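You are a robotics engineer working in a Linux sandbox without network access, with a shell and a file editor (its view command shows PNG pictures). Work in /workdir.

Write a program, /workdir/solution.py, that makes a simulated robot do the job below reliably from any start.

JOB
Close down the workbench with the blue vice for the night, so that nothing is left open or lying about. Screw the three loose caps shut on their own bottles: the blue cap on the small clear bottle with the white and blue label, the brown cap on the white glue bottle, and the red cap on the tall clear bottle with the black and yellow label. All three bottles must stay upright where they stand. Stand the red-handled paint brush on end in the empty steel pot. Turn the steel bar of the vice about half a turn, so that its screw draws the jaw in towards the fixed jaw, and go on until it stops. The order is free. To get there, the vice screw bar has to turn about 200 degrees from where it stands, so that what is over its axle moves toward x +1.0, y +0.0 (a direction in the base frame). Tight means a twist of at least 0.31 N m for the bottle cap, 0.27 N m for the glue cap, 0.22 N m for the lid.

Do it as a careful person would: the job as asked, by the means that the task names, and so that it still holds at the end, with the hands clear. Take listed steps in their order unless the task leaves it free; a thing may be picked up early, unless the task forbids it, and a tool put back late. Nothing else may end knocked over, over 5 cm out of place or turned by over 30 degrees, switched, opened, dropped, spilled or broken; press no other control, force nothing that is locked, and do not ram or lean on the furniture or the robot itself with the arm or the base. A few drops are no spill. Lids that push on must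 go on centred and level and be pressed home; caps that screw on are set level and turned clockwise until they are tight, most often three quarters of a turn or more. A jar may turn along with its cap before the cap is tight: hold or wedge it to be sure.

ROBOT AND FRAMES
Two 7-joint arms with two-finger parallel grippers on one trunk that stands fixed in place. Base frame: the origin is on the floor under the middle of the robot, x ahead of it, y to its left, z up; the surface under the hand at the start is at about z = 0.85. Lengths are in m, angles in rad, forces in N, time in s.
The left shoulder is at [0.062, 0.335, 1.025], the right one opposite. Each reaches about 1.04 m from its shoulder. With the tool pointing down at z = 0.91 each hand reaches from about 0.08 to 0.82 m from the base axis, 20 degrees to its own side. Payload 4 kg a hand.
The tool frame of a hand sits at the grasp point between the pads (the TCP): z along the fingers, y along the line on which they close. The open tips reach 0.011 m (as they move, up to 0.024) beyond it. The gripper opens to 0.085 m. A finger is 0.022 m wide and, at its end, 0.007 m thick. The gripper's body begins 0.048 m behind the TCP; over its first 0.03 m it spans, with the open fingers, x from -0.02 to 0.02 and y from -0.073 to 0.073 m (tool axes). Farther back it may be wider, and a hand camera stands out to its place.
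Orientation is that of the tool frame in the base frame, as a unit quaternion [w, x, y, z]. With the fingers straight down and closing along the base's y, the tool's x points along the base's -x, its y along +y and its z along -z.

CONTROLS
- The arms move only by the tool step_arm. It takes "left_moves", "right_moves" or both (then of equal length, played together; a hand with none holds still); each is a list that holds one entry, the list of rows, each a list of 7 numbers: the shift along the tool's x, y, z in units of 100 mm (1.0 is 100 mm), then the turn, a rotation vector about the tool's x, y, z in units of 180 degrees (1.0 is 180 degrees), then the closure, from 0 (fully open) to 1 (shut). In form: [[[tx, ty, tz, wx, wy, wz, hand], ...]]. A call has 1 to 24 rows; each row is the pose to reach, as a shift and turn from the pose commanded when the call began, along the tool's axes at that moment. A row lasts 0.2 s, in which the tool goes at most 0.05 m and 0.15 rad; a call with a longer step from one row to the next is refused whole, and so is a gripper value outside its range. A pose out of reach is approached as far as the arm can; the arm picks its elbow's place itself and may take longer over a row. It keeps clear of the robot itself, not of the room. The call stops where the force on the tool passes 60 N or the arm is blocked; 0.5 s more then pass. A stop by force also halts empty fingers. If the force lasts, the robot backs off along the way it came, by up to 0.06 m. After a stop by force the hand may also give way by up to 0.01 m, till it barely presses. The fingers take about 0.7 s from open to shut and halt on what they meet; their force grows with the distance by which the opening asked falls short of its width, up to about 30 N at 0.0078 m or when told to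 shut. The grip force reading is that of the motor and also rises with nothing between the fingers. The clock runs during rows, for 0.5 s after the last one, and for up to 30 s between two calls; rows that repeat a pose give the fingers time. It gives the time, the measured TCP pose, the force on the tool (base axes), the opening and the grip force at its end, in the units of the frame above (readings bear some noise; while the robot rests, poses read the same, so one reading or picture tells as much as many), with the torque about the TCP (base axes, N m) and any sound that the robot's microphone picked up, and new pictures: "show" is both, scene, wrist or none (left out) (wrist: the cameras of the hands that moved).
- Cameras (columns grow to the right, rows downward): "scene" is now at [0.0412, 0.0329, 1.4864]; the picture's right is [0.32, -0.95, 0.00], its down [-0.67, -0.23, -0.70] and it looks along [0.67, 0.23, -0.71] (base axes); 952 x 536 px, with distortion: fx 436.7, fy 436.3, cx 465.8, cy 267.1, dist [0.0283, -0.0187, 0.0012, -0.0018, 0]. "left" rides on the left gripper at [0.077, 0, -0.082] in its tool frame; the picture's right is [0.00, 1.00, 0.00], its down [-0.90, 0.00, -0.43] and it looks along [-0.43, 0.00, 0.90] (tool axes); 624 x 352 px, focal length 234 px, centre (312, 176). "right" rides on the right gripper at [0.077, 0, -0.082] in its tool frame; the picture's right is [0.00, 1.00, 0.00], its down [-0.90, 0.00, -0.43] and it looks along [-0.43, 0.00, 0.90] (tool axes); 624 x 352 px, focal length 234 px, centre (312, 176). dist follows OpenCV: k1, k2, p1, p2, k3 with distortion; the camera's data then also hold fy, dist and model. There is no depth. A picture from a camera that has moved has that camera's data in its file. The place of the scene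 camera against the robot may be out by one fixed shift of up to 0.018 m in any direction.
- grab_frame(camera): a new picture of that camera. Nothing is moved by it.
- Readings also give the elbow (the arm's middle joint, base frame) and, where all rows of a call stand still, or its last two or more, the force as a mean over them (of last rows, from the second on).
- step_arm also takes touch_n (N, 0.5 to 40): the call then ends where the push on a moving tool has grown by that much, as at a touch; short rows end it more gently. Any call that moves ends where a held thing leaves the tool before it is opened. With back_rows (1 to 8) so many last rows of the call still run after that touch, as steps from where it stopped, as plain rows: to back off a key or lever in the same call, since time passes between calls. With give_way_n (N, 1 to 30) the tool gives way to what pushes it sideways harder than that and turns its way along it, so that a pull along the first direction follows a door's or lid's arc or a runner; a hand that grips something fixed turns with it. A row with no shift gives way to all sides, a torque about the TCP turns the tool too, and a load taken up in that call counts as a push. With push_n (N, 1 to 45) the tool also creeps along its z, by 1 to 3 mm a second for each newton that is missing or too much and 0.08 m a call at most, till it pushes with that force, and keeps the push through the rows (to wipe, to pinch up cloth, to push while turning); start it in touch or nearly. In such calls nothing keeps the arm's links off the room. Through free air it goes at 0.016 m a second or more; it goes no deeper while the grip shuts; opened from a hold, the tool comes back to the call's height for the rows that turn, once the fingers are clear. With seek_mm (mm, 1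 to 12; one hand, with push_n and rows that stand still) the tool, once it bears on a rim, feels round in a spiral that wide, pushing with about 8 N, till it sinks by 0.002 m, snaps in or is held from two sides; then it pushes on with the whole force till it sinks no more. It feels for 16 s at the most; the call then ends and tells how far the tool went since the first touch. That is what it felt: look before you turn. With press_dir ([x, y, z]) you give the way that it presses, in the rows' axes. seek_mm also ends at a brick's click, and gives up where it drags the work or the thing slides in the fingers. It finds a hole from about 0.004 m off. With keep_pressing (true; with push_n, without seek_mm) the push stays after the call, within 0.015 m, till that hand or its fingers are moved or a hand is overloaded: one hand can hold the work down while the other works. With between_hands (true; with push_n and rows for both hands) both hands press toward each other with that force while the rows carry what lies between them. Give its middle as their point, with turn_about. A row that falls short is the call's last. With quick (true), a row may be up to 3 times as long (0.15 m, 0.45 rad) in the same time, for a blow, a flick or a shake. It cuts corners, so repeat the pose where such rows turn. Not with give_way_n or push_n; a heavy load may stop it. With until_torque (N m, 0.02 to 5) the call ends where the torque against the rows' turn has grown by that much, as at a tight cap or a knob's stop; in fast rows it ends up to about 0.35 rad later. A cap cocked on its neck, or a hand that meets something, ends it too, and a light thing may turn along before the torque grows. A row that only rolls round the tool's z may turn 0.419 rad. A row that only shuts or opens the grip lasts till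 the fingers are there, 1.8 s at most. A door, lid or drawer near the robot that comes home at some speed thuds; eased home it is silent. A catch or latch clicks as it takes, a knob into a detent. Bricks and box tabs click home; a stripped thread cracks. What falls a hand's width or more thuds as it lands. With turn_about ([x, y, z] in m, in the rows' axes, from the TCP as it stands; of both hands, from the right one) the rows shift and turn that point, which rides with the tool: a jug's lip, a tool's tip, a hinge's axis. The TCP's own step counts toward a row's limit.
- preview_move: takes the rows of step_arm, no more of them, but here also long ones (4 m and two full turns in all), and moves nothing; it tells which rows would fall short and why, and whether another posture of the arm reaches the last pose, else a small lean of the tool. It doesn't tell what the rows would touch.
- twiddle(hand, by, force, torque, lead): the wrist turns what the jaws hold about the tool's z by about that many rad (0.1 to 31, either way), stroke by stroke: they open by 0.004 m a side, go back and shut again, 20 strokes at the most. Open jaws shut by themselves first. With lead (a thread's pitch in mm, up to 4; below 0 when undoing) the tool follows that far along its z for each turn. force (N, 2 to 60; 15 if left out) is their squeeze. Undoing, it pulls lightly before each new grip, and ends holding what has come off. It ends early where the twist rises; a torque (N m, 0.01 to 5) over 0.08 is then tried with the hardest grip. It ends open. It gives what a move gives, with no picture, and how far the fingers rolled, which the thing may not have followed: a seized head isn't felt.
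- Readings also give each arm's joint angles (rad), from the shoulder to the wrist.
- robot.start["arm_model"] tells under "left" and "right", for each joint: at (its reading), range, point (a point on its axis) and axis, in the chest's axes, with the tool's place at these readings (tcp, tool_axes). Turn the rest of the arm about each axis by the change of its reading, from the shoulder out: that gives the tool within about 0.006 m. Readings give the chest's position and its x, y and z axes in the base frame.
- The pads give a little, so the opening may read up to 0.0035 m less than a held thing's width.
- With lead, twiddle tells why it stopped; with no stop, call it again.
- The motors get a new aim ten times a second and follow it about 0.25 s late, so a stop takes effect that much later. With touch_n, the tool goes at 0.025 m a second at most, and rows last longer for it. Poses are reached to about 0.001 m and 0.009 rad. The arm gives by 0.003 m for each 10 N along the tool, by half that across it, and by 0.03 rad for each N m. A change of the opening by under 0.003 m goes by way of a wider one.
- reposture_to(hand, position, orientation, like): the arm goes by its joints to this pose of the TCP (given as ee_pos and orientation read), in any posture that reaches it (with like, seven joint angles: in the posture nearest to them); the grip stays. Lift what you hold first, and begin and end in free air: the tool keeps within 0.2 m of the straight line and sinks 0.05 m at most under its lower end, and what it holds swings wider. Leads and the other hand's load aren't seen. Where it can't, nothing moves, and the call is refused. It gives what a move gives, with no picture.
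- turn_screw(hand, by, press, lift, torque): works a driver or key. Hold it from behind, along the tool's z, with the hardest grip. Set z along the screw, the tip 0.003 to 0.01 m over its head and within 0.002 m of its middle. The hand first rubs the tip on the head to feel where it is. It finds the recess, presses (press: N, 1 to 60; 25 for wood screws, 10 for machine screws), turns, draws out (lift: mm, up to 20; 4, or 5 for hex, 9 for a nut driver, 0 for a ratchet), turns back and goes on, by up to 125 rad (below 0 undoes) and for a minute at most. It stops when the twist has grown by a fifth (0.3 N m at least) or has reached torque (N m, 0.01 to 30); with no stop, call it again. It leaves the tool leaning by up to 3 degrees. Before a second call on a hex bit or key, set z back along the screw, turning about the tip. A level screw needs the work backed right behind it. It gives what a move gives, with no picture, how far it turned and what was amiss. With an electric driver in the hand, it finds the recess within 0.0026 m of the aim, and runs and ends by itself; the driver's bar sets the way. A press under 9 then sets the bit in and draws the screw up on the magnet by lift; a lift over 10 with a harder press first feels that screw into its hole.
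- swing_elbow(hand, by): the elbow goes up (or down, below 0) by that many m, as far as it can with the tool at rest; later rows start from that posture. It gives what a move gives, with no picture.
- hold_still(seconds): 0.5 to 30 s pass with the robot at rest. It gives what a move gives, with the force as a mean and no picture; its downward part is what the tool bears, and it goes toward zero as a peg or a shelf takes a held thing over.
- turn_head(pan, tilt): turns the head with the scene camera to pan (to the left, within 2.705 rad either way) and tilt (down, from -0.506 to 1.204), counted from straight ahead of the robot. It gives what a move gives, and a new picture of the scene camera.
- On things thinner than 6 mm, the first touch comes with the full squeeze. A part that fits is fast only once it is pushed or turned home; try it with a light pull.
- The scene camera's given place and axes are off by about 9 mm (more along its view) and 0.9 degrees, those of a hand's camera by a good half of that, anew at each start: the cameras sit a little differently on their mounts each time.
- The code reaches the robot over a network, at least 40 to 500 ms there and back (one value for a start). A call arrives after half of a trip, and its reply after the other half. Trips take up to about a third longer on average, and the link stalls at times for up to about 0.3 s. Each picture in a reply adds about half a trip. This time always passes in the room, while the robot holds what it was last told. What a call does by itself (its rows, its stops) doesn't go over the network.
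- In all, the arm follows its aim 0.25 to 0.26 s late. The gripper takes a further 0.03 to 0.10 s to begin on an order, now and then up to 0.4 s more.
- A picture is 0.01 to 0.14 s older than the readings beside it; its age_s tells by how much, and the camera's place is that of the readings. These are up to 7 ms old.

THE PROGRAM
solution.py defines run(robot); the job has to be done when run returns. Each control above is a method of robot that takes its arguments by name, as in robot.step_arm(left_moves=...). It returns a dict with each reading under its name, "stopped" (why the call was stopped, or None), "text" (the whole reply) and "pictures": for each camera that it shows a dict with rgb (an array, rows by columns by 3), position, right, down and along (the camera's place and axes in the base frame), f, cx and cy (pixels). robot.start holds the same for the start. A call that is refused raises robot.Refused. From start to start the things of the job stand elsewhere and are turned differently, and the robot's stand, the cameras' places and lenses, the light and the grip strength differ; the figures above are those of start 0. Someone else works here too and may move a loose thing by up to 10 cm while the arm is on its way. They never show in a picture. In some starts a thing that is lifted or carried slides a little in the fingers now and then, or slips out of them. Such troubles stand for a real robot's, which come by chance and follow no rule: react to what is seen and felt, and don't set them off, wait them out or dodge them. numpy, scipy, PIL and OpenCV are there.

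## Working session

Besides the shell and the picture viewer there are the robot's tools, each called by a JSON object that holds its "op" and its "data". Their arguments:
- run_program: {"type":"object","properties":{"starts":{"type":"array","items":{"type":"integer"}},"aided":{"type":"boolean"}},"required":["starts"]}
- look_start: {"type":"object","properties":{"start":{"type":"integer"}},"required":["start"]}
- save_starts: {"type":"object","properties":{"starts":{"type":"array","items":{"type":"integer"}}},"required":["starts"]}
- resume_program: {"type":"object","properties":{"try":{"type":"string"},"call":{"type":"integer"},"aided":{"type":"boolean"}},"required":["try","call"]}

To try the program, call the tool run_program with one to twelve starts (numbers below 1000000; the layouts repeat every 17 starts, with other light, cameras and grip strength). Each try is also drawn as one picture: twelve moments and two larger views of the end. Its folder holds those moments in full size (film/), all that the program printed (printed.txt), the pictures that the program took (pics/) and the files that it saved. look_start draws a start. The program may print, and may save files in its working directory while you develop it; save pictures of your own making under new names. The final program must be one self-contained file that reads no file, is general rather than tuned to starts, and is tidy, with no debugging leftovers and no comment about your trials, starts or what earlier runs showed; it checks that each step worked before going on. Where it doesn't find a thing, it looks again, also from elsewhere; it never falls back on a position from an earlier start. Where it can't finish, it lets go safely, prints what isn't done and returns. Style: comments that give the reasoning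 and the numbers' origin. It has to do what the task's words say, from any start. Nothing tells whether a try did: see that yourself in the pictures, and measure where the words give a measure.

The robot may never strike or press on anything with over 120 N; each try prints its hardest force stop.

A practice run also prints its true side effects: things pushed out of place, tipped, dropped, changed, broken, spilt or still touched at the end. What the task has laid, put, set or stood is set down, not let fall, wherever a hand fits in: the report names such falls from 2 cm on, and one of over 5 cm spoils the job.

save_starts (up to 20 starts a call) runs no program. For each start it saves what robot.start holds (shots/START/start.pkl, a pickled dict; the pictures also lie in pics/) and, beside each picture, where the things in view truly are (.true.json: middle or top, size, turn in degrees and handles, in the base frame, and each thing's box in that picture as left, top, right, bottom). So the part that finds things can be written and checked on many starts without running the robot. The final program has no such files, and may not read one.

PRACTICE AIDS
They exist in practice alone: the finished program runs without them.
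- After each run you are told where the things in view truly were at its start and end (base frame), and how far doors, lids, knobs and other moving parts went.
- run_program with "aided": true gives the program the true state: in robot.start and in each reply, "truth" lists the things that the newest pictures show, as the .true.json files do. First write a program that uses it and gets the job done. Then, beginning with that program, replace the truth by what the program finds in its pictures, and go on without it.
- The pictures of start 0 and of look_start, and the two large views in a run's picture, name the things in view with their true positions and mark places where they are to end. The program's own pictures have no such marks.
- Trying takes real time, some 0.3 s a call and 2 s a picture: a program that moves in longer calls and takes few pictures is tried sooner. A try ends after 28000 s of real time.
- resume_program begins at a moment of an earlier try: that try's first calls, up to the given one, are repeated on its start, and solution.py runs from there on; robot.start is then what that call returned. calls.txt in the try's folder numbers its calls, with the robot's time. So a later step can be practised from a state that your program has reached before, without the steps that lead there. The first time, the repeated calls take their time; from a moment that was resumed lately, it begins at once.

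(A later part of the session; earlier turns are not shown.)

```bash
cd /workdir/dev; cat jobs.py
```

```text
from functools import partial
from eyes import *

# ------------------------------------------------------------------ the work

PITCH = 0.004  # of the caps' threads
FREE_TURN = np.radians(215)  # a cap needs three quarters of a turn, and starts to bite some 30 degrees before
TWIST_MARGIN = 0.17  # over what counts as tight: six times the noise of the torque reading
MOVED = 0.008  # a plan's clearances still hold for a thing that is found this near
TRIES = 6


class Work:
    """The five jobs. Each begins from whatever an earlier attempt has left, and raises Trouble when it must stop."""

    def __init__(self, robot):
        self.room = Room()
        self.body = Body(robot, self.room)
        self.arms = self.body.arms
        self.eyes = Eyes(self.body)
        self.turned = {}  # bottle -> how far its cap has been turned since it was seated
        self.bar_turned = 0.0

    # Steps that the jobs share

    def holding(self, name):
        return next((arm for arm in self.arms if arm.holds == name), None)

    def sight(self, arm, name):
        """Looks at a thing from close by: it may have been moved while the arm was on its way."""
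        before = self.room.at[name]
        if not self.eyes.pinpoint(arm, name):
            del self.room.at[name]
            raise Trouble(f"the {name} is no longer where it was")
        change = self.room.at[name] - before
        if np.linalg.norm(change[:2]) > MOVED or np.abs(wrap(change[2:])).sum() > 0.15:
            raise Trouble(f"the {name} has been moved")

    def take(self, arm, name, width):
        """Shuts the fingers on a thing of about that width. The pads give by up to 3.5 mm."""
        opening = arm.opening
        arm.grip(0.0)
        if not -0.0055 < arm.width - width < 0.004:
            arm.grip(opening)
            raise Trouble(f"the fingers did not shut properly on the {name}")
        arm.holds, arm.release = name, opening

    def carry_to(self, arm, goal):
        arm.travel(goal)
        if arm.width < 0.006:
            raise Trouble(f"the {arm.holds} has slipped out of the fingers")

    def lower(self, arm, p, rot, force=4):
        """Goes straight down to 3 mm over p, then on until it bears; tells how high over p that was."""
        if not arm.go((p + 0.012 * Z, rot), (p + 0.003 * Z, rot), touch_n=force):
            arm.trim(p + 0.003 * Z, rot)
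            arm.go((p - 0.006 * Z, rot), step=0.002, touch_n=force)
        return arm.p[2] - p[2]

    def stand_clear(self):
        """Lets go of what stands by itself and backs out, the upper hand first. A loose load is kept."""
        for arm in sorted(self.arms, key=lambda arm: -arm.p[2]):
            if arm.holds and (not len(arm.load) or arm.width < 0.006):
                arm.let_go()
            arm.back_out()
        for arm in sorted(self.arms, key=lambda arm: -arm.p[2]):
            if not arm.holds:
                arm.park()

    # Caps

    def fetch_cap(self, arm, name, pick):
        cap = CAPS[name]
        arm.grip(2 * cap.radius + CAP_PLAY)
        arm.travel(pick.end)
        for share in (0.35, 0.0):
            self.sight(arm, name)
            p = cap_pose(cap, self.room.at[name], BENCH_Z, pick.rot, pick.lean)
            arm.retreat = [backed(p, pick.rot)]
            arm.approach(backed(p, pick.rot, share), within=0.0005 + 0.004 * share)
        self.take(arm, name, 2 * cap.radius)
        middle = np.append(self.room.at.pop(name), BENCH_Z + cap.height / 2)
        arm.load, arm.style = [(*(middle - arm.p) @ arm.rot, cap.radius + 0.003)], (pick.lean, pick.roll)
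        arm.retreat.insert(0, (p + 0.008 * Z, pick.rot))
        arm.back_out()

    def cap_in_hand(self, arm, rot):
        """The middle of the held cap's rim in tool axes, and rot tilted so that the cap is level."""
        seen = self.eyes.held_cap(arm, arm.holds) if arm.width > 0.006 else None
        if seen is None:
            raise Trouble(f"the {arm.holds} is not properly in the fingers")
        rim, up = seen
        return rim, turn(np.cross(rot @ up, Z)) @ rot

    def lay_cap(self, arm, plan=None):
        """Sets the held cap down on a free spot, from which the plan's hand can pick it up."""
        name, (lean, roll) = arm.holds, arm.style
        for spot in free_spots(self.room, name)[:25]:
            room = self.room.changed(name, spot)
            lays = pick_options(arm, room, name, [lean], arm.other.balls)
            lays = lays[(lays.roll == roll) & (lays.gap > 0.01)]
            picks = pick_options(plan.turner, room, name, [plan.turn.lean]) if plan else lays
            if len(lays) and ((picks.gap > 0.01) & (picks.roll == (plan.turn.roll if plan else roll))).any():
                break
        else:
            raise Trouble(f"there is no free spot for the {name}")
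        lay = lays[merit(lays, arm.q).argmax()]
        self.carry_to(arm, lay.end)
        rim, rot = self.cap_in_hand(arm, lay.rot)
        arm.retreat = [backed(lay.p, lay.rot)]
        if self.lower(arm, np.append(spot, BENCH_Z) - rot @ rim, rot) > 0.008:
            raise Trouble(f"the {name} met something above the bench")
        arm.let_go()
        self.room.at[name] = spot
        self.stand_clear()

    def ready_cap(self, name):
        """Plans the two grips on a bottle and, unless its cap sits on it already, gets that in hand."""
        cap = BOTTLES[name].cap
        turner = self.holding(cap)
        if turner:
            plan = plan_bottle(self.arms, self.room, name, turner=turner, grip=turner.style)
            if plan:
                return plan
            self.lay_cap(turner)
        loose = name not in self.turned
        plan = plan_bottle(self.arms, self.room, name, fetch=loose)
        if plan is None and loose:
            # The cap lies too near something for the lean that its bottle calls for: move it first.
            plan = plan_bottle(self.arms, self.room, name)
            for arm in self.arms if plan else ():
                picks = pick_options(arm, self.room, cap, CAP_LEANS, arm.other.balls)
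                if len(picks):
                    self.fetch_cap(arm, cap, picks[(merit(picks, arm.q) - picks.lean).argmax()])
                    self.lay_cap(arm, plan)
                    break
            plan = plan_bottle(self.arms, self.room, name, fetch=True)
        if plan is None:
            raise Trouble(f"no pair of grips reaches the {name} and its cap")
        if loose:
            picks = pick_options(plan.turner, self.room, cap, [plan.turn.lean], plan.holder.balls)
            picks = picks[picks.roll == plan.turn.roll]
            if not len(picks):
                raise Trouble(f"the {cap} cannot be reached")
            worth = merit(picks, plan.turner.q) - 0.08 * travel(picks.end, plan.turn.end)
            self.fetch_cap(plan.turner, cap, picks[worth.argmax()])
        return plan

    def hold_bottle(self, arm, name, hold):
        """The bench's friction takes a third of the twist at most, so the other hand holds the bottle."""
        bottle = BOTTLES[name]
        arm.grip(FULL_OPEN)
        arm.travel(hold.end)
        self.sight(arm, name)
        p = hold_pose(bottle, self.room.at[name], hold.rot, hold.height, hold.inset)
        arm.retreat = [(p - (bottle.radius + 0.05) * hold.rot[:, 2], hold.rot)]
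        arm.approach((p - (bottle.radius + 0.012) * hold.rot[:, 2], hold.rot), within=0.001)
        arm.approach((p, hold.rot))
        self.take(arm, name, 2 * bottle.radius)

    def seat_cap(self, arm, name, rot):
        """Lowers the held cap over the neck; gives the place of its rim's middle there."""
        bottle = BOTTLES[name]
        sink, top = CAPS[bottle.cap].sink, np.append(self.room.at[name], BENCH_Z + bottle.top)
        rim, rot = self.cap_in_hand(arm, rot)
        p = top - rot @ rim
        arm.retreat = [(p + 0.005 * Z, rot), backed(p + 0.005 * Z, rot)]
        arm.go((p + 0.012 * Z, rot), touch_n=6)
        arm.approach((p + 0.002 * Z, rot), within=0.0003)
        arm.go((p - (sink + 0.005) * Z, rot), step=0.002, touch_n=5)
        if p[2] - arm.p[2] < sink - 0.003:
            # The neck has about 1 mm of play; a cap that rests on its rim is felt into place.
            arm.rest(4, push_n=8, seek_mm=4, press_dir=(-Z @ arm.rot).tolist())
            arm.shift(0.0005 * max(arm.force[2] - 2, 0) * Z)  # both arms give 0.3 mm a newton: ease off
        depth = p[2] - arm.p[2]
        if depth < sink - 0.003 or arm.width < 0.02:
            raise Trouble(f"the {bottle.cap} did not go over the neck")
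        # The thread holds the cap from now on.
        arm.load, self.turned[name] = (), 0.0
        return arm.p + arm.rot @ rim

    def screw_cap(self, plan, name, centre):
        """Clockwise strokes about the upright through centre, until the twist is well over what is asked."""
        arm, bottle, start = plan.turner, BOTTLES[name], plan.turn
        cap = CAPS[bottle.cap]
        seat = centre[2] + PITCH * self.turned[name] / (2 * np.pi)
        done, firm = 0.0, 0.0

        def arc(angle, lead=0.0):
            count = int(abs(angle) / ROW_TURN) + 1
            return [(centre + about(Z, a) @ (arm.p - centre) + lead * a / (2 * np.pi) * Z, about(Z, a) @ arm.rot)
                    for a in angle * np.arange(1, count + 1) / count]

        while self.turned[name] < 3 * np.pi:
            rim_z = seat - PITCH * self.turned[name] / (2 * np.pi)
            p = cap_pose(cap, centre, rim_z, start.rot, start.lean)
            over = p + (cap.sink + 0.005) * Z
            if not arm.holds:
                arm.retreat = [(over, start.rot), backed(over, start.rot)]
                arm.trim(p, start.rot, within=0.0008)
                self.take(arm, bottle.cap, 2 * cap.radius)
                done = 0.0
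            # Small steps once the cap bites: its twist grows by 0.02 N m a degree, and a stop comes late.
            twist = arm.twist(centre)
            quick = FREE_TURN - self.turned[name] if twist < 0.12 else 0.0
            angle = min(max(quick, np.radians(3.5 if twist > bottle.tight else 6)), plan.stroke - done)
            before = arm.rot
            arm.play(arc(-angle, PITCH), **({"until_torque": 0.3} if angle > 0.2 else {}))
            gained = -rotvec(arm.rot @ before.T)[2]
            done += max(gained, 0.02)
            self.turned[name] += gained
            over = arm.p + (cap.sink + 0.005) * Z
            arm.retreat = [(over, arm.rot), backed(over, arm.rot)]
            twist = arm.twist(centre)
            # Weak fingers slide on the cap before the margin is reached, at a twist that stays as it is.
            firm = firm + angle if twist > bottle.tight + 0.06 else 0.0
            if twist > bottle.tight + TWIST_MARGIN or firm > 0.45:
                return
            if done > plan.stroke - 0.03:
                arm.let_go()
                arm.play(arc(rotvec(start.rot @ arm.rot.T)[2]))
        raise Trouble(f"the {bottle.cap} does not get tight")

    def close_bottle(self, name):
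        bottle = BOTTLES[name]
        cap = CAPS[bottle.cap]
        self.eyes.require(name)
        if name not in self.turned and not self.holding(bottle.cap):
            self.eyes.require(bottle.cap)
        plan = self.ready_cap(name)
        turner = plan.turner
        if turner.holds:
            self.carry_to(turner, plan.turn.end)
        else:
            turner.grip(2 * cap.radius + CAP_PLAY)
            turner.travel(plan.turn.end)
        self.sight(turner, name)
        self.hold_bottle(plan.holder, name, plan.hold)
        self.sight(turner, name)  # the grip may have drawn the bottle aside a little
        if turner.holds:
            centre = self.seat_cap(turner, name, plan.turn.rot)
        else:
            rim_z = BENCH_Z + bottle.top - cap.sink - PITCH * min(self.turned[name] / (2 * np.pi), 0.75)
            centre = np.append(self.room.at[name], rim_z)
            p = cap_pose(cap, centre, rim_z, plan.turn.rot, plan.turn.lean)
            turner.retreat = [(p + 0.02 * Z, plan.turn.rot), backed(p + 0.02 * Z, plan.turn.rot)]
            turner.approach(turner.retreat[0], (p, plan.turn.rot))
        self.screw_cap(plan, name, centre)
        turner.let_go()
        turner.back_out()
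        plan.holder.let_go()
        plan.holder.back_out()
        if not self.eyes.capped(turner, name):
            raise Trouble(f"the {bottle.cap} does not sit right on the {name}")

    # The vice

    def push_bar(self, arm, rot, first):
        """Pushes the bar's end that stands at angle first on its way; tells whether the screw stopped it."""
        begin = min(first + 0.25, BAR_SWEEP[0] + 0.1)
        arm.go(bar_pose(self.room, rot, begin, 0.13 - bar_track(begin)[1]))
        arm.retreat = [(arm.p, arm.rot)]
        arm.approach(bar_pose(self.room, rot, begin), within=0.001)
        # 14 N at 55 mm is 0.8 N m: far more than the screw's friction, and a gentle end at its stop.
        way = [bar_pose(self.room, rot, angle) for angle in np.arange(begin - 0.15, BAR_SWEEP[1] - 0.1, -0.15)]
        arm.retreat = []
        stopped = arm.play(way, touch_n=14)
        arm.shift(0.02 * Z + 0.004 * self.room.frame("vice")[1][:, 0])
        arm.go(bar_pose(self.room, rot, np.pi / 2, 0.07))
        return bool(stopped)

    def close_vice(self):
        self.eyes.require("vice")
        for arm, option in plan_vice(self.arms, self.room)[:5]:
            if Way(arm.chain, self.room, arm.q, option.q, hand_balls(0.0), arm.other.balls).find() is not None:
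                break
        else:
            raise Trouble("the vice's bar cannot be reached")
        arm.travel(option.q)
        angle = self.eyes.bar_angle(arm)
        arm.grip(0.0)
        for _ in range(4):
            # The two ends look alike: take the one that is in the sweep, well before its end.
            first = (angle - BAR_SWEEP[1] - 0.2) % np.pi + BAR_SWEEP[1] + 0.2
            stopped = self.push_bar(arm, option.rot, first)
            angle = self.eyes.bar_angle(arm)
            self.bar_turned += (first - angle + 0.1) % np.pi - 0.1 if stopped else first - (angle % np.pi - np.pi)
            print('bar', np.degrees([first, angle, self.bar_turned]), stopped)
            if stopped and self.bar_turned > np.radians(180):
                return
        raise Trouble(f"the bar has turned {np.degrees(self.bar_turned):.0f} degrees without coming to its stop")

    # The brush

    def fetch_brush(self, arm, pick):
        arm.grip(brush_opening(pick.grip, pick.skew))
        arm.travel(pick.end)
        for share in (0.4, 0.0):
            self.sight(arm, "brush")
            p, rot = brush_pose(self.room.at["brush"], pick.grip, pick.skew, pick.lean, pick.roll)
            arm.retreat = [backed(p, rot, 1.2)]
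            arm.approach(backed(p, rot, share), within=0.0007 + 0.004 * share)
        self.take(arm, "brush", BRUSH_GRIPS[pick.grip, 1])
        del self.room.at["brush"]
        arm.style = (pick.grip, pick.lean, pick.roll)
        arm.load = brush_load(*brush_in_hand(*arm.style))
        arm.retreat.insert(0, (p + 0.015 * Z, rot))
        arm.back_out()

    def brush_as_held(self, arm):
        seen = self.eyes.held_brush(arm, *brush_in_hand(*arm.style)) if arm.width > 0.006 else None
        if seen is None:
            raise Trouble("the brush is not properly in the fingers")
        arm.load = brush_load(*seen)
        return seen

    def lay_brush(self, arm):
        """Lays the held brush on a free spot, turned so that it can be taken to the pot from there."""
        grip, lean, roll = arm.style
        for spot, yaw in product(free_spots(self.room, "brush")[:8], self.room.at["vice"][2] + np.arange(8) * np.pi / 4):
            room = self.room.changed("brush", [*spot, yaw])
            origin, axes = room.frame("brush")
            lying = brush_load(origin + axes @ (BRUSH_HALF, 0, 0.006), axes[:, 0])
            if room.gap(lying, ignore=("brush", "bench")) < 0.015 or not room.over_bench(lying[:, :3], 0.03).all():
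                continue
            lays = brush_options(arm, room, grip, 0.0, [lean])
            lays = lays[(lays.roll == roll) & (lays.gap > 0.01)]
            onward = plan_brush(self.arms, room) if len(lays) else None
            if onward and onward.direct and onward.pick.skew == 0:
                break
        else:
            raise Trouble("there is no free spot for the brush")
        lay = lays[merit(lays, arm.q).argmax()]
        self.carry_to(arm, lay.end)
        arm.retreat = [backed(lay.p, lay.rot, 1.2)]
        # A brush that hangs in the fingers touches early; the bench then turns it flat again.
        self.lower(arm, lay.p, lay.rot, force=12)
        arm.let_go()
        self.room.at["brush"] = room.at["brush"]
        self.stand_clear()

    def stand_brush(self):
        self.eyes.require("pot")
        arm = self.holding("brush")
        for _ in range(2):
            if arm is None:
                self.eyes.require("brush")
                plan = plan_brush(self.arms, self.room)
                if plan is None:
                    raise Trouble("the brush cannot be reached")
                arm = plan.arm
                self.fetch_brush(arm, plan.pick)
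            stands = pot_options(arm, self.room, *self.brush_as_held(arm), arm.other.balls)
            if len(stands):
                break
            self.lay_brush(arm)
            arm = None
        else:
            raise Trouble("no grip on the brush reaches the pot")
        self.carry_to(arm, stands.end[0])
        self.sight(arm, "pot")
        tip, along = self.brush_as_held(arm)
        rot = turn(np.cross(stands.rot[0] @ along, -Z)) @ stands.rot[0]
        p = np.append(self.room.at["pot"], BENCH_Z + 0.003) - rot @ tip
        arm.retreat = [(p + (POT_HEIGHT + 0.035) * Z, rot)]
        arm.go(arm.retreat[0])
        arm.approach((p + (POT_HEIGHT + 0.008) * Z, rot), within=0.001)
        if self.lower(arm, p, rot, force=3) > 0.015:
            raise Trouble("the brush met the pot's rim")
        arm.let_go()
        arm.retreat = [(arm.p - 0.04 * rot[:, 2], rot), (arm.p - 0.07 * rot[:, 2] + 0.03 * Z, rot)]
        self.room.brush_in_pot = True
        arm.back_out()
        if not self.eyes.potted(arm):
            self.room.brush_in_pot = False
            raise Trouble("the brush does not stand in the pot")


def run(robot):
    work = Work(robot)
    work.eyes.survey()
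    # The brush comes after the caps: standing in its pot it would be in the arms' way.
    jobs = {f"closing the {name}": partial(work.close_bottle, name) for name in reversed(BOTTLES)}
    jobs.update({"standing the brush in the pot": work.stand_brush, "closing the vice": work.close_vice})
    for label, job in jobs.items():
        for _ in range(TRIES):
            try:
                work.stand_clear()
                work.eyes.glance()
                job()
                print(f"Done: {label}.")
                break
            except Trouble as trouble:
                print(f"While {label}: {trouble}.")
    work.stand_clear()
```

```bash
cd /workdir/dev; cat cam.py find.py
```

```text
from functools import cached_property
from itertools import combinations
import cv2
from scipy.optimize import least_squares
from arm import *

# ------------------------------------------------------------------ pictures and cameras

COLOURS = ("red", "brown", "blue", "yellow", "green", "pale", "dark", "dim")
COARSE = 3  # what hides what is worked out for every third pixel


def sample(image, pixels, method=cv2.INTER_LINEAR):
    """Lookup at any array of pixels; zero outside the picture."""
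    flat = pixels.reshape(-1, 2).astype(np.float32)
    padded = np.concatenate([flat, np.zeros((-len(flat) % 1024, 2), np.float32)]).reshape(-1, 1024, 2)
    out = cv2.remap(image, padded, None, method)
    return out.reshape((-1,) + image.shape[2:])[:len(flat)].reshape(pixels.shape[:-1] + image.shape[2:])


def blur(image, sigma):
    return cv2.GaussianBlur(image, (0, 0), sigma)


def ramp(value, low, high):
    return np.clip((value - low) / (high - low), 0, 1)


def bench_grid(room, step):
    """Points on the part of the bench that the arms can reach."""
    origin, axes = room.frame("vice")
    u, v = np.meshgrid(np.arange(BENCH[0], 0.76, step), np.arange(BENCH[2], BENCH[3], step), indexing="ij")
    return origin + np.stack([u, v], -1) @ axes[:, :2].T


class Camera:
    """What is learnt about a camera: how it really sits on its mount, and how it shows the bench's colour."""

    def __init__(self, picture, arm=None):
        # A hand camera is placed from the TCP's reading, which is what the moves go by.
        self.arm, self.seat = arm, (picture["position"] - arm.p) @ arm.rot if arm else None
        self.mount = np.zeros(6)  # shift and turn in its own axes
        self.wood = None


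class View:
    """One picture, and where the arms were when it was taken."""

    def __init__(self, camera, picture, balls):
        self.camera, self.balls, self.rays = camera, balls, None
        self.rgb = np.ascontiguousarray(picture["rgb"])
        arm = camera.arm
        self.given = arm.p + arm.rot @ camera.seat if arm else np.array(picture["position"], float)
        axes = np.column_stack([picture["right"], picture["down"], picture["along"]])
        self.given_axes = Rotation.from_matrix(axes).as_matrix()
        self.focal = np.array([picture["f"], picture.get("fy", picture["f"])], np.float32)
        # The centre is given from the picture's corner; array indices count from a pixel's middle.
        self.centre = np.array([picture["cx"], picture["cy"]], np.float32) - 0.5
        self.dist = np.array(picture.get("dist", np.zeros(5)), np.float32)

    def place(self, mount=None):
        mount = self.camera.mount if mount is None else mount
        return self.given + self.given_axes @ mount[:3], self.given_axes @ turn(mount[3:])

    def project(self, points):
        """Pixels of base-frame points; those behind or far beside the view land outside."""
        origin, axes = self.place()
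        x, y, z = np.moveaxis((points - origin).astype(np.float32) @ axes.astype(np.float32), -1, 0)
        x, y = x / np.maximum(z, 1e-3), y / np.maximum(z, 1e-3)
        r2 = np.minimum(x * x + y * y, 9)
        if self.dist.any():
            k1, k2, p1, p2, k3 = self.dist
            gain = 1 + np.where(r2 < 2, r2 * (k1 + r2 * (k2 + r2 * k3)), 0) + 2 * p1 * y + 2 * p2 * x
            x, y = x * gain + p2 * r2, y * gain + p1 * r2
        return np.where((z > 0.005)[..., None], np.stack([x, y], -1) * self.focal + self.centre, -999)

    def slopes(self, pixels):
        """Ray directions of pixels in the camera's own axes."""
        xy = (np.asarray(pixels, float) - self.centre) / self.focal
        if self.dist.any():
            xy = cv2.undistortPoints(xy.reshape(-1, 1, 2), np.eye(3), self.dist).reshape(xy.shape)
        return np.concatenate([xy, np.ones_like(xy[..., :1])], -1)

    def on_bench(self, slopes, mount=None):
        origin, axes = self.place(mount)
        rays = slopes @ axes.T
        return origin + rays * ((BENCH_Z - origin[2]) / np.minimum(rays[..., 2:], -1e-3))

    def depths(self, balls):
        """How far it is to the nearest of the arms and these balls, for every COARSE-th pixel."""
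        origin, axes = self.place()
        if self.rays is None:
            rows, cols = np.mgrid[:self.rgb.shape[0]:COARSE, :self.rgb.shape[1]:COARSE]
            self.rays = unit(self.slopes(np.stack([cols, rows], -1))).astype(np.float32)
        depth = np.full(self.rays.shape[:2], 9.0, np.float32)
        for ball in np.vstack([self.balls, np.reshape(balls, (-1, 4))]):
            centre = ((ball[:3] - origin) @ axes).astype(np.float32)
            distance = np.linalg.norm(centre)
            if centre[2] > 0.4 * distance - ball[3] and distance > ball[3] + 0.012:  # not the camera's own case
                np.minimum(depth, distance, out=depth, where=self.rays @ centre > np.sqrt(distance ** 2 - ball[3] ** 2))
        return depth

    @cached_property
    def colours(self):
        """How much each pixel has of each colour, one map under the other.

        Colours are measured against the bench's, in logarithms, which takes out light and colour cast.
        Bare wood keeps within 0.06 of zero in both tints; anything grey or white lies near -0.12.
        """
        light = np.log(self.rgb.astype(np.float32) + 8) - self.camera.wood
        bright, warm, yellow = light.mean(-1), light[..., 0] - light[..., 1], light[..., 1] - light[..., 2]
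        tinted = np.maximum(yellow, 0)
        maps = dict(red=ramp(warm - 0.8 * tinted, 0.05, 0.45),
                    brown=ramp(warm + 0.4 * yellow, 0.06, 0.3) * ramp(warm - 0.8 * yellow, 0.45, 0.25) * ramp(warm, 0.04, 0.12),
                    blue=ramp(-warm - yellow, 0.28, 0.8),
                    yellow=ramp(yellow - 2 * np.abs(warm), 0.15, 0.55),
                    green=ramp(np.minimum(-warm, yellow), 0.0, 0.3),
                    pale=ramp(-warm - yellow, 0.03, 0.19) * ramp(-warm - yellow, 0.7, 0.4) * ramp(bright, -0.9, -0.6),
                    dark=ramp(bright, -0.4, -1.0) * ramp(np.maximum(np.abs(warm), np.abs(yellow)), 0.45, 0.25),
                    dim=ramp(bright, 0.6, -0.9))
        return np.vstack([blur(maps[colour], 0.7) for colour in COLOURS]).astype(np.float32)


GRAIN_STEP, PATCH = 0.0015, 18  # the bench is compared in patches of 55 mm, about a hand camera's pixel fine


def grain(view, grid):
    """The wood's pattern as this view shows it on the grid, and where it does show it."""
    pixels = view.project(grid)
    light = np.log(view.rgb.astype(np.float32) + 8)
    tint = sample(blur(np.diff(light), 1.5), pixels)
    origin = view.place()[0]
    sharp = ((grid - origin) ** 2).sum(-1) / (origin[2] - BENCH_Z) / view.focal[0] < 0.004
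    shown = (sample(np.ones_like(light[..., 0]), pixels) > 0.99) & sharp
    pattern = sample(light.mean(-1), pixels)
    shown &= pattern > 3.8
    if not shown.any():
        return pattern, shown.astype(np.float32)
    shown &= np.abs(tint - np.median(tint[shown], 0)).max(-1) < 0.13
    shown = cv2.erode(cv2.morphologyEx(shown.astype(np.float32), cv2.MORPH_CLOSE, np.ones((3, 3))), np.ones((5, 5)))
    fine, coarse = (blur(pattern * shown, sigma) / np.maximum(blur(shown, sigma), 1e-3) for sigma in (1, 4))
    return (fine - coarse) * shown, shown


def pair_patches(first, second, search):
    """Grid cells that show the same wood in two views, to a fraction of a cell."""
    both, edge = cv2.blur(first[1] * second[1], (2 * PATCH + 1,) * 2), PATCH + search
    pairs = []
    for row, col in product(*(range(edge, size - edge - 1, 28) for size in both.shape)):
        if both[row, col] < 0.8:
            continue
        fit = cv2.matchTemplate(second[0][row - edge:row + edge + 1, col - edge:col + edge + 1],
                                first[0][row - PATCH:row + PATCH + 1, col - PATCH:col + PATCH + 1], cv2.TM_CCOEFF_NORMED)
        peak = np.array(np.unravel_index(fit.argmax(), fit.shape))
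        if fit.max() < 0.55 or peak.min() == 0 or peak.max() == 2 * search:
            continue
        near = fit[peak[0] - 1:peak[0] + 2, peak[1] - 1:peak[1] + 2]
        twist = (near[2, 2] + near[0, 0] - near[0, 2] - near[2, 0]) / 4
        bend = np.array([[np.diff(near[:, 1], 2)[0], twist], [twist, np.diff(near[1], 2)[0]]])
        if np.linalg.eigvalsh(bend)[1] < -0.01:  # straight grain fixes one direction only
            slope = np.array([near[2, 1] - near[0, 1], near[1, 2] - near[1, 0]]) / 2
            pairs.append([(row, col), (row, col) + peak - search - np.linalg.solve(bend, slope)])
    return np.reshape(pairs, (-1, 2, 2))


def calibrate(views, room):
    """Finds each camera's mount error: with the right ones, all views put the wood's grain in the same place.

    Gives the number of matched patches and their typical miss in metres.
    """
    grid = bench_grid(room, GRAIN_STEP)
    cell = np.array([grid[1, 0], grid[0, 1]]) - grid[0, 0]
    cameras = list(dict.fromkeys(view.camera for view in views))
    for search, loss in ((22, "soft_l1"), (6, "cauchy"), (3, "cauchy")):  # 22 cells are twice the worst error
        patterns, matches = {view: grain(view, grid) for view in views}, []
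        for pair in combinations(views, 2):
            points = grid[0, 0] + pair_patches(*(patterns[view] for view in pair), search) @ cell
            if len(points):
                matches.append([(view, view.slopes(view.project(points[:, k]))) for k, view in enumerate(pair)])

        def misses(x):
            mounts = dict(zip(cameras, x.reshape(-1, 6)))
            apart = [np.subtract(*(view.on_bench(slopes, mounts[view.camera]) for view, slopes in match))[:, :2].ravel()
                     for match in matches]
            # The errors are known to be of the order of 10 mm and 0.02 rad.
            return np.concatenate([1000 * part for part in apart] + [(x.reshape(-1, 6) / np.repeat([0.02, 0.04], 3)).ravel()])

        fit = least_squares(misses, np.concatenate([camera.mount for camera in cameras]), loss=loss, f_scale=0.5, x_scale=0.01)
        for camera, mount in zip(cameras, fit.x.reshape(-1, 6)):
            camera.mount = mount
    return len(fit.fun) // 2, np.median(np.abs(fit.fun)) / 1000
from cam import *

# ------------------------------------------------------------------ how the things look

# A thing is described by probes on its outlines and on the edges of its colours. A probe asks how much
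# more of its colour there is a little inside than a little outside. It is a row of: its point, the way
# inwards, how far in it may go, the normals of the two faces that meet there, colour and weight.
# It counts when exactly one of these faces is turned to the camera. Round things have their x axis
# turned to the camera.


def probes(colour, points, inward, depth, face=Z, other=0 * Z, weight=1.0):
    columns = [np.broadcast_to(part, np.shape(points)) for part in (points, inward, face, other)]
    extras = np.broadcast_to([depth, COLOURS.index(colour), weight], np.shape(points))
    return np.hstack(columns + [extras]).astype(np.float32)


def circle(count, span=np.pi):
    return about(Z, span * (2 * np.arange(count) + 1 - count) / count)[:, :, 0]


def sides(colour, radii, heights, weight=1.0):
    """The left and right outline; from the usual distances the line of sight grazes at about 83 degrees."""
    out = np.repeat(about(Z, [1.45, -1.45])[:, :, 0], len(heights), 0)
    points = out * np.resize(radii, len(out))[:, None] + np.outer(np.tile(heights, 2), Z)
    return probes(colour, points, -out, 0.5 * np.min(radii), X, weight=weight)


def hem(colour, radius, z, inward, weight=1.0):
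    """The near half of a level edge on a round wall; the colour reaches inward (up, or down if negative) from it."""
    out = circle(7, 1.3)
    return probes(colour, radius * out + z * Z, np.sign(inward) * Z, abs(inward) / 2, out, weight=weight)


def band(colour, radius, low, high, weight=1.0):
    return np.vstack([hem(colour, radius, low, high - low, weight), hem(colour, radius, high, low - high, weight)])


def drum(colour, radius, low, high, weight=1.0):
    """A cylinder of one colour all over."""
    out, depth = circle(16), min(radius, high - low) / 2
    rims = [probes(colour, radius * out + z * Z, -out - face, depth, face, out, weight) for z, face in ((high, Z), (low, -Z))]
    return np.vstack(rims + [sides(colour, radius, np.linspace(low, high, 4)[1:-1], weight)])


def disc(colour, radius, z, weight=1.0, count=12):
    out = circle(count)
    return probes(colour, radius * out + z * Z, -out, radius / 2, weight=weight)


def ring(colour, radius, z, thick, span=np.pi, weight=1.0):
    """A thin hoop, probed from both sides along the way that is across it in the picture."""
    out = circle(int(4.5 * span), span)
    across = out - np.outer(out[:, 0], Z)
    return np.vstack([probes(colour, radius * out + z * Z + 0.4 * thick * way, -way, 0.4 * thick, X, weight=weight)
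                      for way in (across, -across)])


def outline(colour, corners, z, depth, step=0.012, weight=1.0):
    """Level edges from corner to corner, with the colour on their left."""
    rows = []
    for a, b in zip(corners, corners[1:]):
        a, b = np.append(a, z), np.append(b, z)
        count = int(np.linalg.norm(b - a) / step) + 1
        points = a + np.outer((np.arange(count) + 0.5) / count, b - a)
        rows.append(probes(colour, points, np.cross(Z, unit(b - a)), depth, weight=weight))
    return np.vstack(rows)


def block(colour, box, step=0.03):
    """The twelve edges of a box."""
    ends, rows = np.reshape(box, (3, 2)), []
    for k, first, second in product(range(3), (0, 1), (0, 1)):
        i, j = (k + 1) % 3, (k + 2) % 3
        count = int(np.ptp(ends[k]) / step) + 1
        points = np.outer(ends[k, 0] + np.ptp(ends[k]) * (np.arange(count) + 0.5) / count, np.eye(3)[k])
        points[:, i], points[:, j] = ends[i, first], ends[j, second]
        face, other = (2 * first - 1) * np.eye(3)[i], (2 * second - 1) * np.eye(3)[j]
        rows.append(probes(colour, points, -face - other, 0.012, face, other, min(np.ptp(ends[k]) / count / 0.02, 1)))
    return np.vstack(rows)


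def moved(rows, by):
    return rows + np.append(by, np.zeros(12)).astype(np.float32)


def mirrored(half):
    """Corners of an outline that is the same on both sides of the x axis, from those on its right."""
    return half + [(x, -y) for x, y in half[::-1]]


class Look:
    """A thing's probes, and the score from which it counts as seen: about half of what it usually gets."""

    def __init__(self, sure, *parts, round=True):
        self.sure, self.rows, self.round = sure, np.vstack(parts), round


HANDLE = [(-0.0785, -0.001), (-0.075, -0.0062), (-0.068, -0.0095), (-0.058, -0.01), (-0.04, -0.0083),
          (-0.022, -0.0065), (-0.012, -0.0095), (0.0, -0.014), (0.012, -0.016)]
BRISTLES = [(0.039, 0.0), (0.039, -0.0175), (0.076, -0.0175), (0.076, -0.001)]
DOG_HOLES = [moved(disc("dark", 0.009, 0.0, count=4), (u, 0.128, 0)) for u in (0.17, 0.29, 0.41, 0.53, 0.65)]
NECKS = {
    "tall bottle": Look(0.15, ring("red", 0.0162, 0.2205, 0.004)),
    "small bottle": Look(0.15, ring("blue", 0.0137, 0.1305, 0.0025)),
    "glue bottle": Look(0.15, ring("dim", 0.0135, 0.111, 0.0025, 2.0), disc("dim", 0.0102, 0.1285)),
}
LOOKS = {
    "vice": Look(0.15, block("blue", (-0.085, 0.085, 0.069, 0.197, 0.0, 0.013)),
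                 block("blue", (-0.071, 0.071, 0.049, 0.102, 0.1, 0.124)),
                 block("blue", (-0.037, 0.037, 0.017, 0.189, 0.028, 0.076)), *DOG_HOLES, round=False),
    "spray can": Look(0.3, drum("red", 0.0315, 0.146, 0.2), band("green", 0.0315, 0.114, 0.145)),
    "tin": Look(0.2, drum("pale", 0.054, 0.05, 0.118), disc("brown", 0.016, 0.118)),
    "tall bottle": Look(0.15, band("yellow", 0.038, 0.113, 0.14), band("dark", 0.038, 0.0225, 0.112),
                        sides("dark", 0.038, (0.04, 0.065, 0.09)), NECKS["tall bottle"].rows),
    "small bottle": Look(0.2, band("blue", 0.029, 0.08, 0.0895), sides("pale", 0.029, (0.03, 0.045, 0.06, 0.072)),
                         hem("pale", 0.028, 0.002, 0.02), NECKS["small bottle"].rows),
    "glue bottle": Look(0.18, band("brown", 0.026, 0.0255, 0.036), hem("pale", 0.026, 0.078, 0.02),
                        hem("pale", 0.026, 0.0255, -0.02), sides("pale", (0.026, 0.0235, 0.019), (0.083, 0.092, 0.101)),
                        NECKS["glue bottle"].rows),
    "pot": Look(0.28, disc("dark", 0.0275, POT_HEIGHT, count=20)),
    "brush": Look(0.25, outline("red", mirrored(HANDLE), 0.007, 0.004), outline("dark", mirrored(BRISTLES), 0.007, 0.008),
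                  round=False),
    **{name: Look(0.35, drum(name.split()[0], cap.radius, 0.0, cap.height)) for name, cap in CAPS.items()},
}


def occluders(room, but):
    """All known things but one, roughly, as balls."""
    balls = []
    for name, place in room.at.items():
        low = 0.0
        for radius, top in OUTLINES.get(name, []) if name != but else []:
            heights = np.linspace(low + 0.3 * radius, top - 0.3 * radius, int((top - low) / radius) + 2)
            balls += [(*place[:2], BENCH_Z + z, radius) for z in heights]
            low = top
    if "vice" in room.at and but not in ("vice", "bar"):
        origin, axes = room.frame("vice")
        shape = [(0, 0.06, 0.06, 0.05), (0, 0.1, 0.07, 0.05), (0, 0.155, 0.04, 0.05)]
        shape += [(u, 0.076, 0.11, 0.027) for u in (-0.055, -0.02, 0.02, 0.055)]
        balls += [(*origin + axes @ ball[:3], ball[3]) for ball in shape]
    return balls


class Match:
    """How well a thing at given poses fits some pictures: 1 if every probe in sight sees full contrast."""

    def __init__(self, look, views, balls=()):
        self.look, self.views = look, [(view, view.depths(balls)) for view in views]

    def tally(self, origin, axes, reach):
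        """For a stack of poses, the contrast and the weight of what is in sight, in whole views."""
        point, inward, face, other, extras = np.split(self.look.rows, 5, axis=1)
        depth, colour, weight = extras.T
        contrast, seen = np.zeros(len(origin)), np.zeros(len(origin))
        for view, depths in self.views:
            eye = view.place()[0] - origin
            frame = np.broadcast_to(axes, (len(origin), 3, 3))
            if self.look.round:
                across = unit(np.cross(frame[:, :, 2], eye))
                frame = np.stack([np.cross(across, frame[:, :, 2]), across, frame[:, :, 2]], -1)
            eye = np.einsum("ki,kij->kj", eye, frame).astype(np.float32)
            distance = np.linalg.norm(eye, axis=-1, keepdims=True)
            # A probe that points along the line of sight is foreshortened: it reaches farther and counts less.
            squat = np.sqrt(np.maximum((inward ** 2).sum(-1) - (eye @ inward.T / distance) ** 2, 0.1))
            count = (eye @ face.T > (point * face).sum(-1)) != (eye @ other.T > (point * other).sum(-1))
            count = count * weight * np.minimum(squat, 1)
            whole = np.maximum(count.sum(-1), 1)
            offset = (np.maximum(reach, 1.3 * distance / view.focal[0]) / squat)[..., None]  # never under a pixel
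            local = np.stack([point + np.minimum(offset, depth[:, None]) * inward, point - offset * inward])
            pixels = view.project(origin[:, None] + local @ np.swapaxes(frame, -1, -2))
            count = count * (sample(depths, pixels / COARSE, cv2.INTER_NEAREST)
                             > np.linalg.norm(eye[:, None] - point, axis=-1)).all(0)
            pixels[..., 1] += colour * len(view.rgb)
            inside, outside = sample(view.colours, pixels)
            contrast += (count * (inside - outside)).sum(-1) / whole
            seen += count.sum(-1) / whole
        return contrast, seen

    def score(self, origin, axes, reach):
        """A glimpse proves little, so a share of all the views counts against every pose."""
        parts = [self.tally(origin[k:k + 2000], axes if axes.ndim == 2 else axes[k:k + 2000], reach)
                 for k in range(0, len(origin), 2000)]
        contrast, seen = np.hstack(parts)
        return contrast / (seen + 0.1 + 0.15 * len(self.views))


def climb(score, x, scales, first, last):
    """Improves each row of x by steps that halve from first to last (in metres, times scales)."""
    moves = np.array(list(product((0, -1, 1), repeat=len(scales)))) * scales
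    step = first
    while True:
        for _ in range(4):
            tries = x[:, None] + step * moves
            worth = score(tries.reshape(-1, len(scales)), step).reshape(tries.shape[:2])
            x = tries[np.arange(len(x)), worth.argmax(1)]
            if not worth.argmax(1).any():
                break
        step /= 2
        if step < last:
            return x, worth.max(1)


def standing(places):
    """Poses of things on the bench at places (x, y) or (x, y, yaw)."""
    origin = np.column_stack([places[:, :2], np.full(len(places), BENCH_Z)])
    return origin, about(Z, places[:, 2]) if places.shape[1] > 2 else np.eye(3)


def search(match, places, step, last=0.0002, pose=standing):
    """The best fit that can be reached from places, which lie step apart; gives it and its score."""
    def score(x, reach):
        return match.score(*pose(x), reach)

    scales = (1.0, 1.0, 1 / np.linalg.norm(match.look.rows[:, :3], axis=1).mean())[:places.shape[1]]
    worth, starts = score(places, step), []
    for _ in range(6):
        starts.append(places[worth.argmax()])
        worth[np.linalg.norm(wrap(places - starts[-1]) / scales, axis=-1) < 2.5 * step] = -1
    found, worth = climb(score, np.array(starts), scales, step / 2, step / 4)
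    found, worth = climb(score, found[[worth.argmax()]], scales, step / 8, last)
    return found[0], float(score(found, 0.002)[0])
```

```bash
cd /workdir/dev; sed -n 178,200p room.py; sed -n 1,165p plan.py
```

```text
        allowance[:FINGER_BALLS] = allowance[HAND_BALLS:HAND_BALLS + loaded] = 1.0
        for name, distance in self.distances(balls[..., :3]):
            if name not in ignore:
                np.minimum(least, distance + allowance if name in touch else distance, out=least)
        return (least - radius).min(-1)

    def arm_gap(self, chain, q, hand, touch=(), other=None, ignore=()):
        balls = arm_balls(chain, q, hand)
        gap = self.gap(balls[..., :-4, :], touch, len(hand) - HAND_BALLS, ignore)
        own = np.linalg.norm(balls[..., :len(hand), None, :3] - balls[..., None, -11::2, :3], axis=-1)
        gap = np.minimum(gap, (own - balls[..., :len(hand), None, 3]).min((-1, -2)) - 0.075)
        # The controller keeps its own distance between the arms, so they get a centimetre more.
        return gap if other is None else np.minimum(gap, between(balls, other) - 0.01)
from itertools import product
from types import SimpleNamespace as Plan
from scipy.sparse.csgraph import dijkstra
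from room import *

# ------------------------------------------------------------------ planning

LEAST_GAP = 0.004  # of the ball model, which is itself a few mm fatter than the robot
STROKE_STEP = np.radians(10)
CAP_PLAY = 0.018  # the fingers open this much wider than a cap
CAP_LEANS = np.radians([0, 15, 28, 38, 47, 56, 65])  # any flatter and the hand lies on the bench at a pick
PAD_INSET = 0.009  # a cap's axis crosses the pads this far behind their tips


class Options:
    """Candidates, as named arrays with one row each."""

    def __init__(self, **columns):
        self.__dict__.update(columns)

    def __len__(self):
        return len(next(iter(vars(self).values())))

    def __getitem__(self, rows):
        return Options(**{name: column[rows] for name, column in vars(self).items()})

    def times(self, **choices):
        """Every candidate combined with every choice."""
        out = self
        for name, values in choices.items():
            count = len(out) if vars(out) else 1
            out = out[np.repeat(np.arange(count), len(values))]
            setattr(out, name, np.tile(values, count))
        return out


def bearings(chain, xy, step=STROKE_STEP):
    """Headings all round, starting with the one from the shoulder, which reaches farthest."""
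    offset = xy[:2] - chain.shoulder[:2]
    return np.arctan2(offset[1], offset[0]) + np.arange(0, 2 * np.pi - 1e-6, step)


def postures(chain, room, options, hand, touch=(), other=None):
    """Gives candidate poses (p, rot) the joints (q) that reach them and their clearance (gap)."""
    reach = np.linalg.norm(options.p - chain.hand * options.rot[:, :, 2] - chain.shoulder, axis=-1)
    options = options[(reach < chain.upper + chain.fore + 0.002) & (reach > 0.24)]
    options = options[room.gap(carry(hand, options.p, options.rot), touch, len(hand) - HAND_BALLS) > LEAST_GAP]
    options = options.times(swivel=(0.0, -0.45, 0.45, -0.9, 0.9), flip=(False, True))
    options.q, met = chain.inverse(options.p, options.rot, options.swivel, options.flip)
    options = options[met & roomy(chain, options.q)]
    options.gap = room.arm_gap(chain, options.q, hand, touch, other)
    return options[options.gap > LEAST_GAP]


def roomy(chain, q):
    """Off the joints' ends, so that small corrections stay possible; the elbow may straighten."""
    margin = np.minimum(q - chain.limit[:, 0], chain.limit[:, 1] - q)
    return (margin > (0.15, 0.1, 0.15, 0.05, 0.15, 0.08, 0.15)).all(-1)


def follow(chain, q, p, rot):
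    """Where a short straight move from q ends: step_arm also takes the least joint motion."""
    end, met = chain.settle(q, p, rot, rounds=4)
    return end, met & roomy(chain, end) & (np.abs(end - q).max(-1) < 0.6)


def extend(chain, room, options, poses, hand, touch=(), other=None, ignore=()):
    """Follows each candidate through more poses, drops those that fail, and sets their last joints."""
    options.end, met = options.q, np.ones(len(options), bool)
    for p, rot in poses:
        options.end, ok = follow(chain, options.end, p, rot)
        options.gap = np.minimum(options.gap, room.arm_gap(chain, options.end, hand, touch, other, ignore))
        met &= ok
    return options[met & (options.gap > LEAST_GAP)]


def travel(a, b):
    """Seconds for a joint move: 1.1 s and 3 s for each rad of the joint that turns most."""
    return 1.1 + 3.0 * np.abs(a - b).max(-1)


def safety(gap):
    """What a clearance is worth: things are known to about 2 mm, so the first centimetre counts most."""
    return 3.0 * (1 - np.exp(-np.maximum(gap, 0) / 0.009))


def merit(options, now):
    """Clearance first; then a high elbow and a short way there."""
    return safety(options.gap) - 0.25 * np.abs(options.swivel) - 0.04 * travel(options.q, now)


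def cap_grip_height(lean):
    """Height over a cap's rim of the pads' centre line, with their lowest corner 2 mm over that rim."""
    return 0.002 + 0.011 * np.sin(lean) + PAD_INSET * np.cos(lean)


def cap_pose(cap, xy, rim_z, rot, lean):
    """TCP position for gripping a cap whose rim lies at rim_z."""
    point = np.append(xy[:2], rim_z) + np.multiply.outer(cap_grip_height(lean), Z)
    return point - rot[..., 2] * (tip_reach(2 * cap.radius) - PAD_INSET)


def backed(p, rot, share=1.0):
    """Towards the pose from which the hand's camera sees, past the finger tips, what they will reach."""
    return p + share * (0.025 * Z - 0.06 * rot[..., 2]), rot


def pick_options(arm, room, name, leans, other=None):
    cap, xy = CAPS[name], room.at[name]
    options = Options().times(yaw=bearings(arm.chain, xy, 1.5 * STROKE_STEP), lean=leans, roll=(0.0, np.pi))
    options = options[(options.lean > 0) | (options.roll == 0)]
    options.rot = attitude(options.yaw, options.lean, options.roll)
    options.p = cap_pose(cap, xy, BENCH_Z, options.rot, options.lean)
    hand, touch = hand_balls(2 * cap.radius + CAP_PLAY), (name, "bench")
    options = postures(arm.chain, room, options, hand, touch, other)
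    way = [backed(options.p, options.rot, share) for share in (0.33, 0.67, 1.0)]
    return extend(arm.chain, room, options, way, hand, touch, other)


def hold_pose(bottle, xy, rot, height, inset):
    point = np.append(xy[:2], BENCH_Z) + np.multiply.outer(height, Z)
    return point - rot[..., 2] * np.asarray(tip_reach(2 * bottle.radius) - inset)[..., None]


def hold_options(arm, room, name):
    """Grips round a bottle's body; the shallow one, with the pads' ends, is for the edge of reach."""
    bottle, xy = BOTTLES[name], room.at[name]
    options = Options().times(yaw=bearings(arm.chain, xy), lean=np.radians([55, 65, 76, 87]), roll=(0.0, np.pi),
                              height=bottle.holds, inset=(0.016, 0.007))
    options.rot = attitude(options.yaw, options.lean, options.roll)
    options.p = hold_pose(bottle, xy, options.rot, options.height, options.inset)
    hand = hand_balls(FULL_OPEN)
    options = postures(arm.chain, room, options, hand, (name,))
    options.flaws = 0.6 * (options.inset < 0.01) + 0.3 * np.abs(wrap(options.yaw - bearings(arm.chain, xy)[0]))
    options = options[np.argsort(options.flaws - merit(options, arm.q))[:1500]]
    back = (0.01, 0.035, 0.06, bottle.radius + 0.05)
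    way = [(options.p - d * options.rot[:, :, 2], options.rot) for d in back]
    options = extend(arm.chain, room, options, way, hand, (name,))
    options.merit = merit(options, arm.q) - options.flaws
    return options[np.argsort(-options.merit)]


def turn_options(arm, room, name, leans):
    """Grips on a bottle's cap, each with its joints (path) and clearance (gaps) along a clockwise stroke."""
    bottle, xy = BOTTLES[name], room.at[name]
    cap = CAPS[bottle.cap]
    rim = BENCH_Z + bottle.top - cap.sink
    options = Options().times(yaw=bearings(arm.chain, xy), lean=leans, roll=(0.0, np.pi))
    options = options[(options.lean > 0) | (options.roll == 0)]
    options.rot = attitude(options.yaw, options.lean, options.roll)
    options.p = cap_pose(cap, xy, rim, options.rot, options.lean)
    hand = hand_balls(2 * cap.radius + CAP_PLAY)
    options = postures(arm.chain, room, options, hand, (name,))
    over = options.p + (cap.sink + 0.005) * Z
    way = [(over, options.rot)] + [backed(over, options.rot, share) for share in (0.5, 1.0)]
    options = extend(arm.chain, room, options, way, hand, (name,))
    path, gaps = [options.q], [options.gap]
    for k in range(1, 11):
        rot = attitude(options.yaw - k * STROKE_STEP, options.lean, options.roll)
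        q, ok = follow(arm.chain, path[-1], cap_pose(cap, xy, rim, rot, options.lean), rot)
        ok &= (q[:, 3] > 0.25) & (np.abs(q - path[-1]).max(-1) < 0.45)  # not near a singular posture
        gaps.append(np.minimum(gaps[-1], np.where(ok, room.arm_gap(arm.chain, q, hand, (name,)), -1)))
        path.append(q)
    options.path, options.gaps = np.stack(path, 1), np.stack(gaps, 1)
    return options
```

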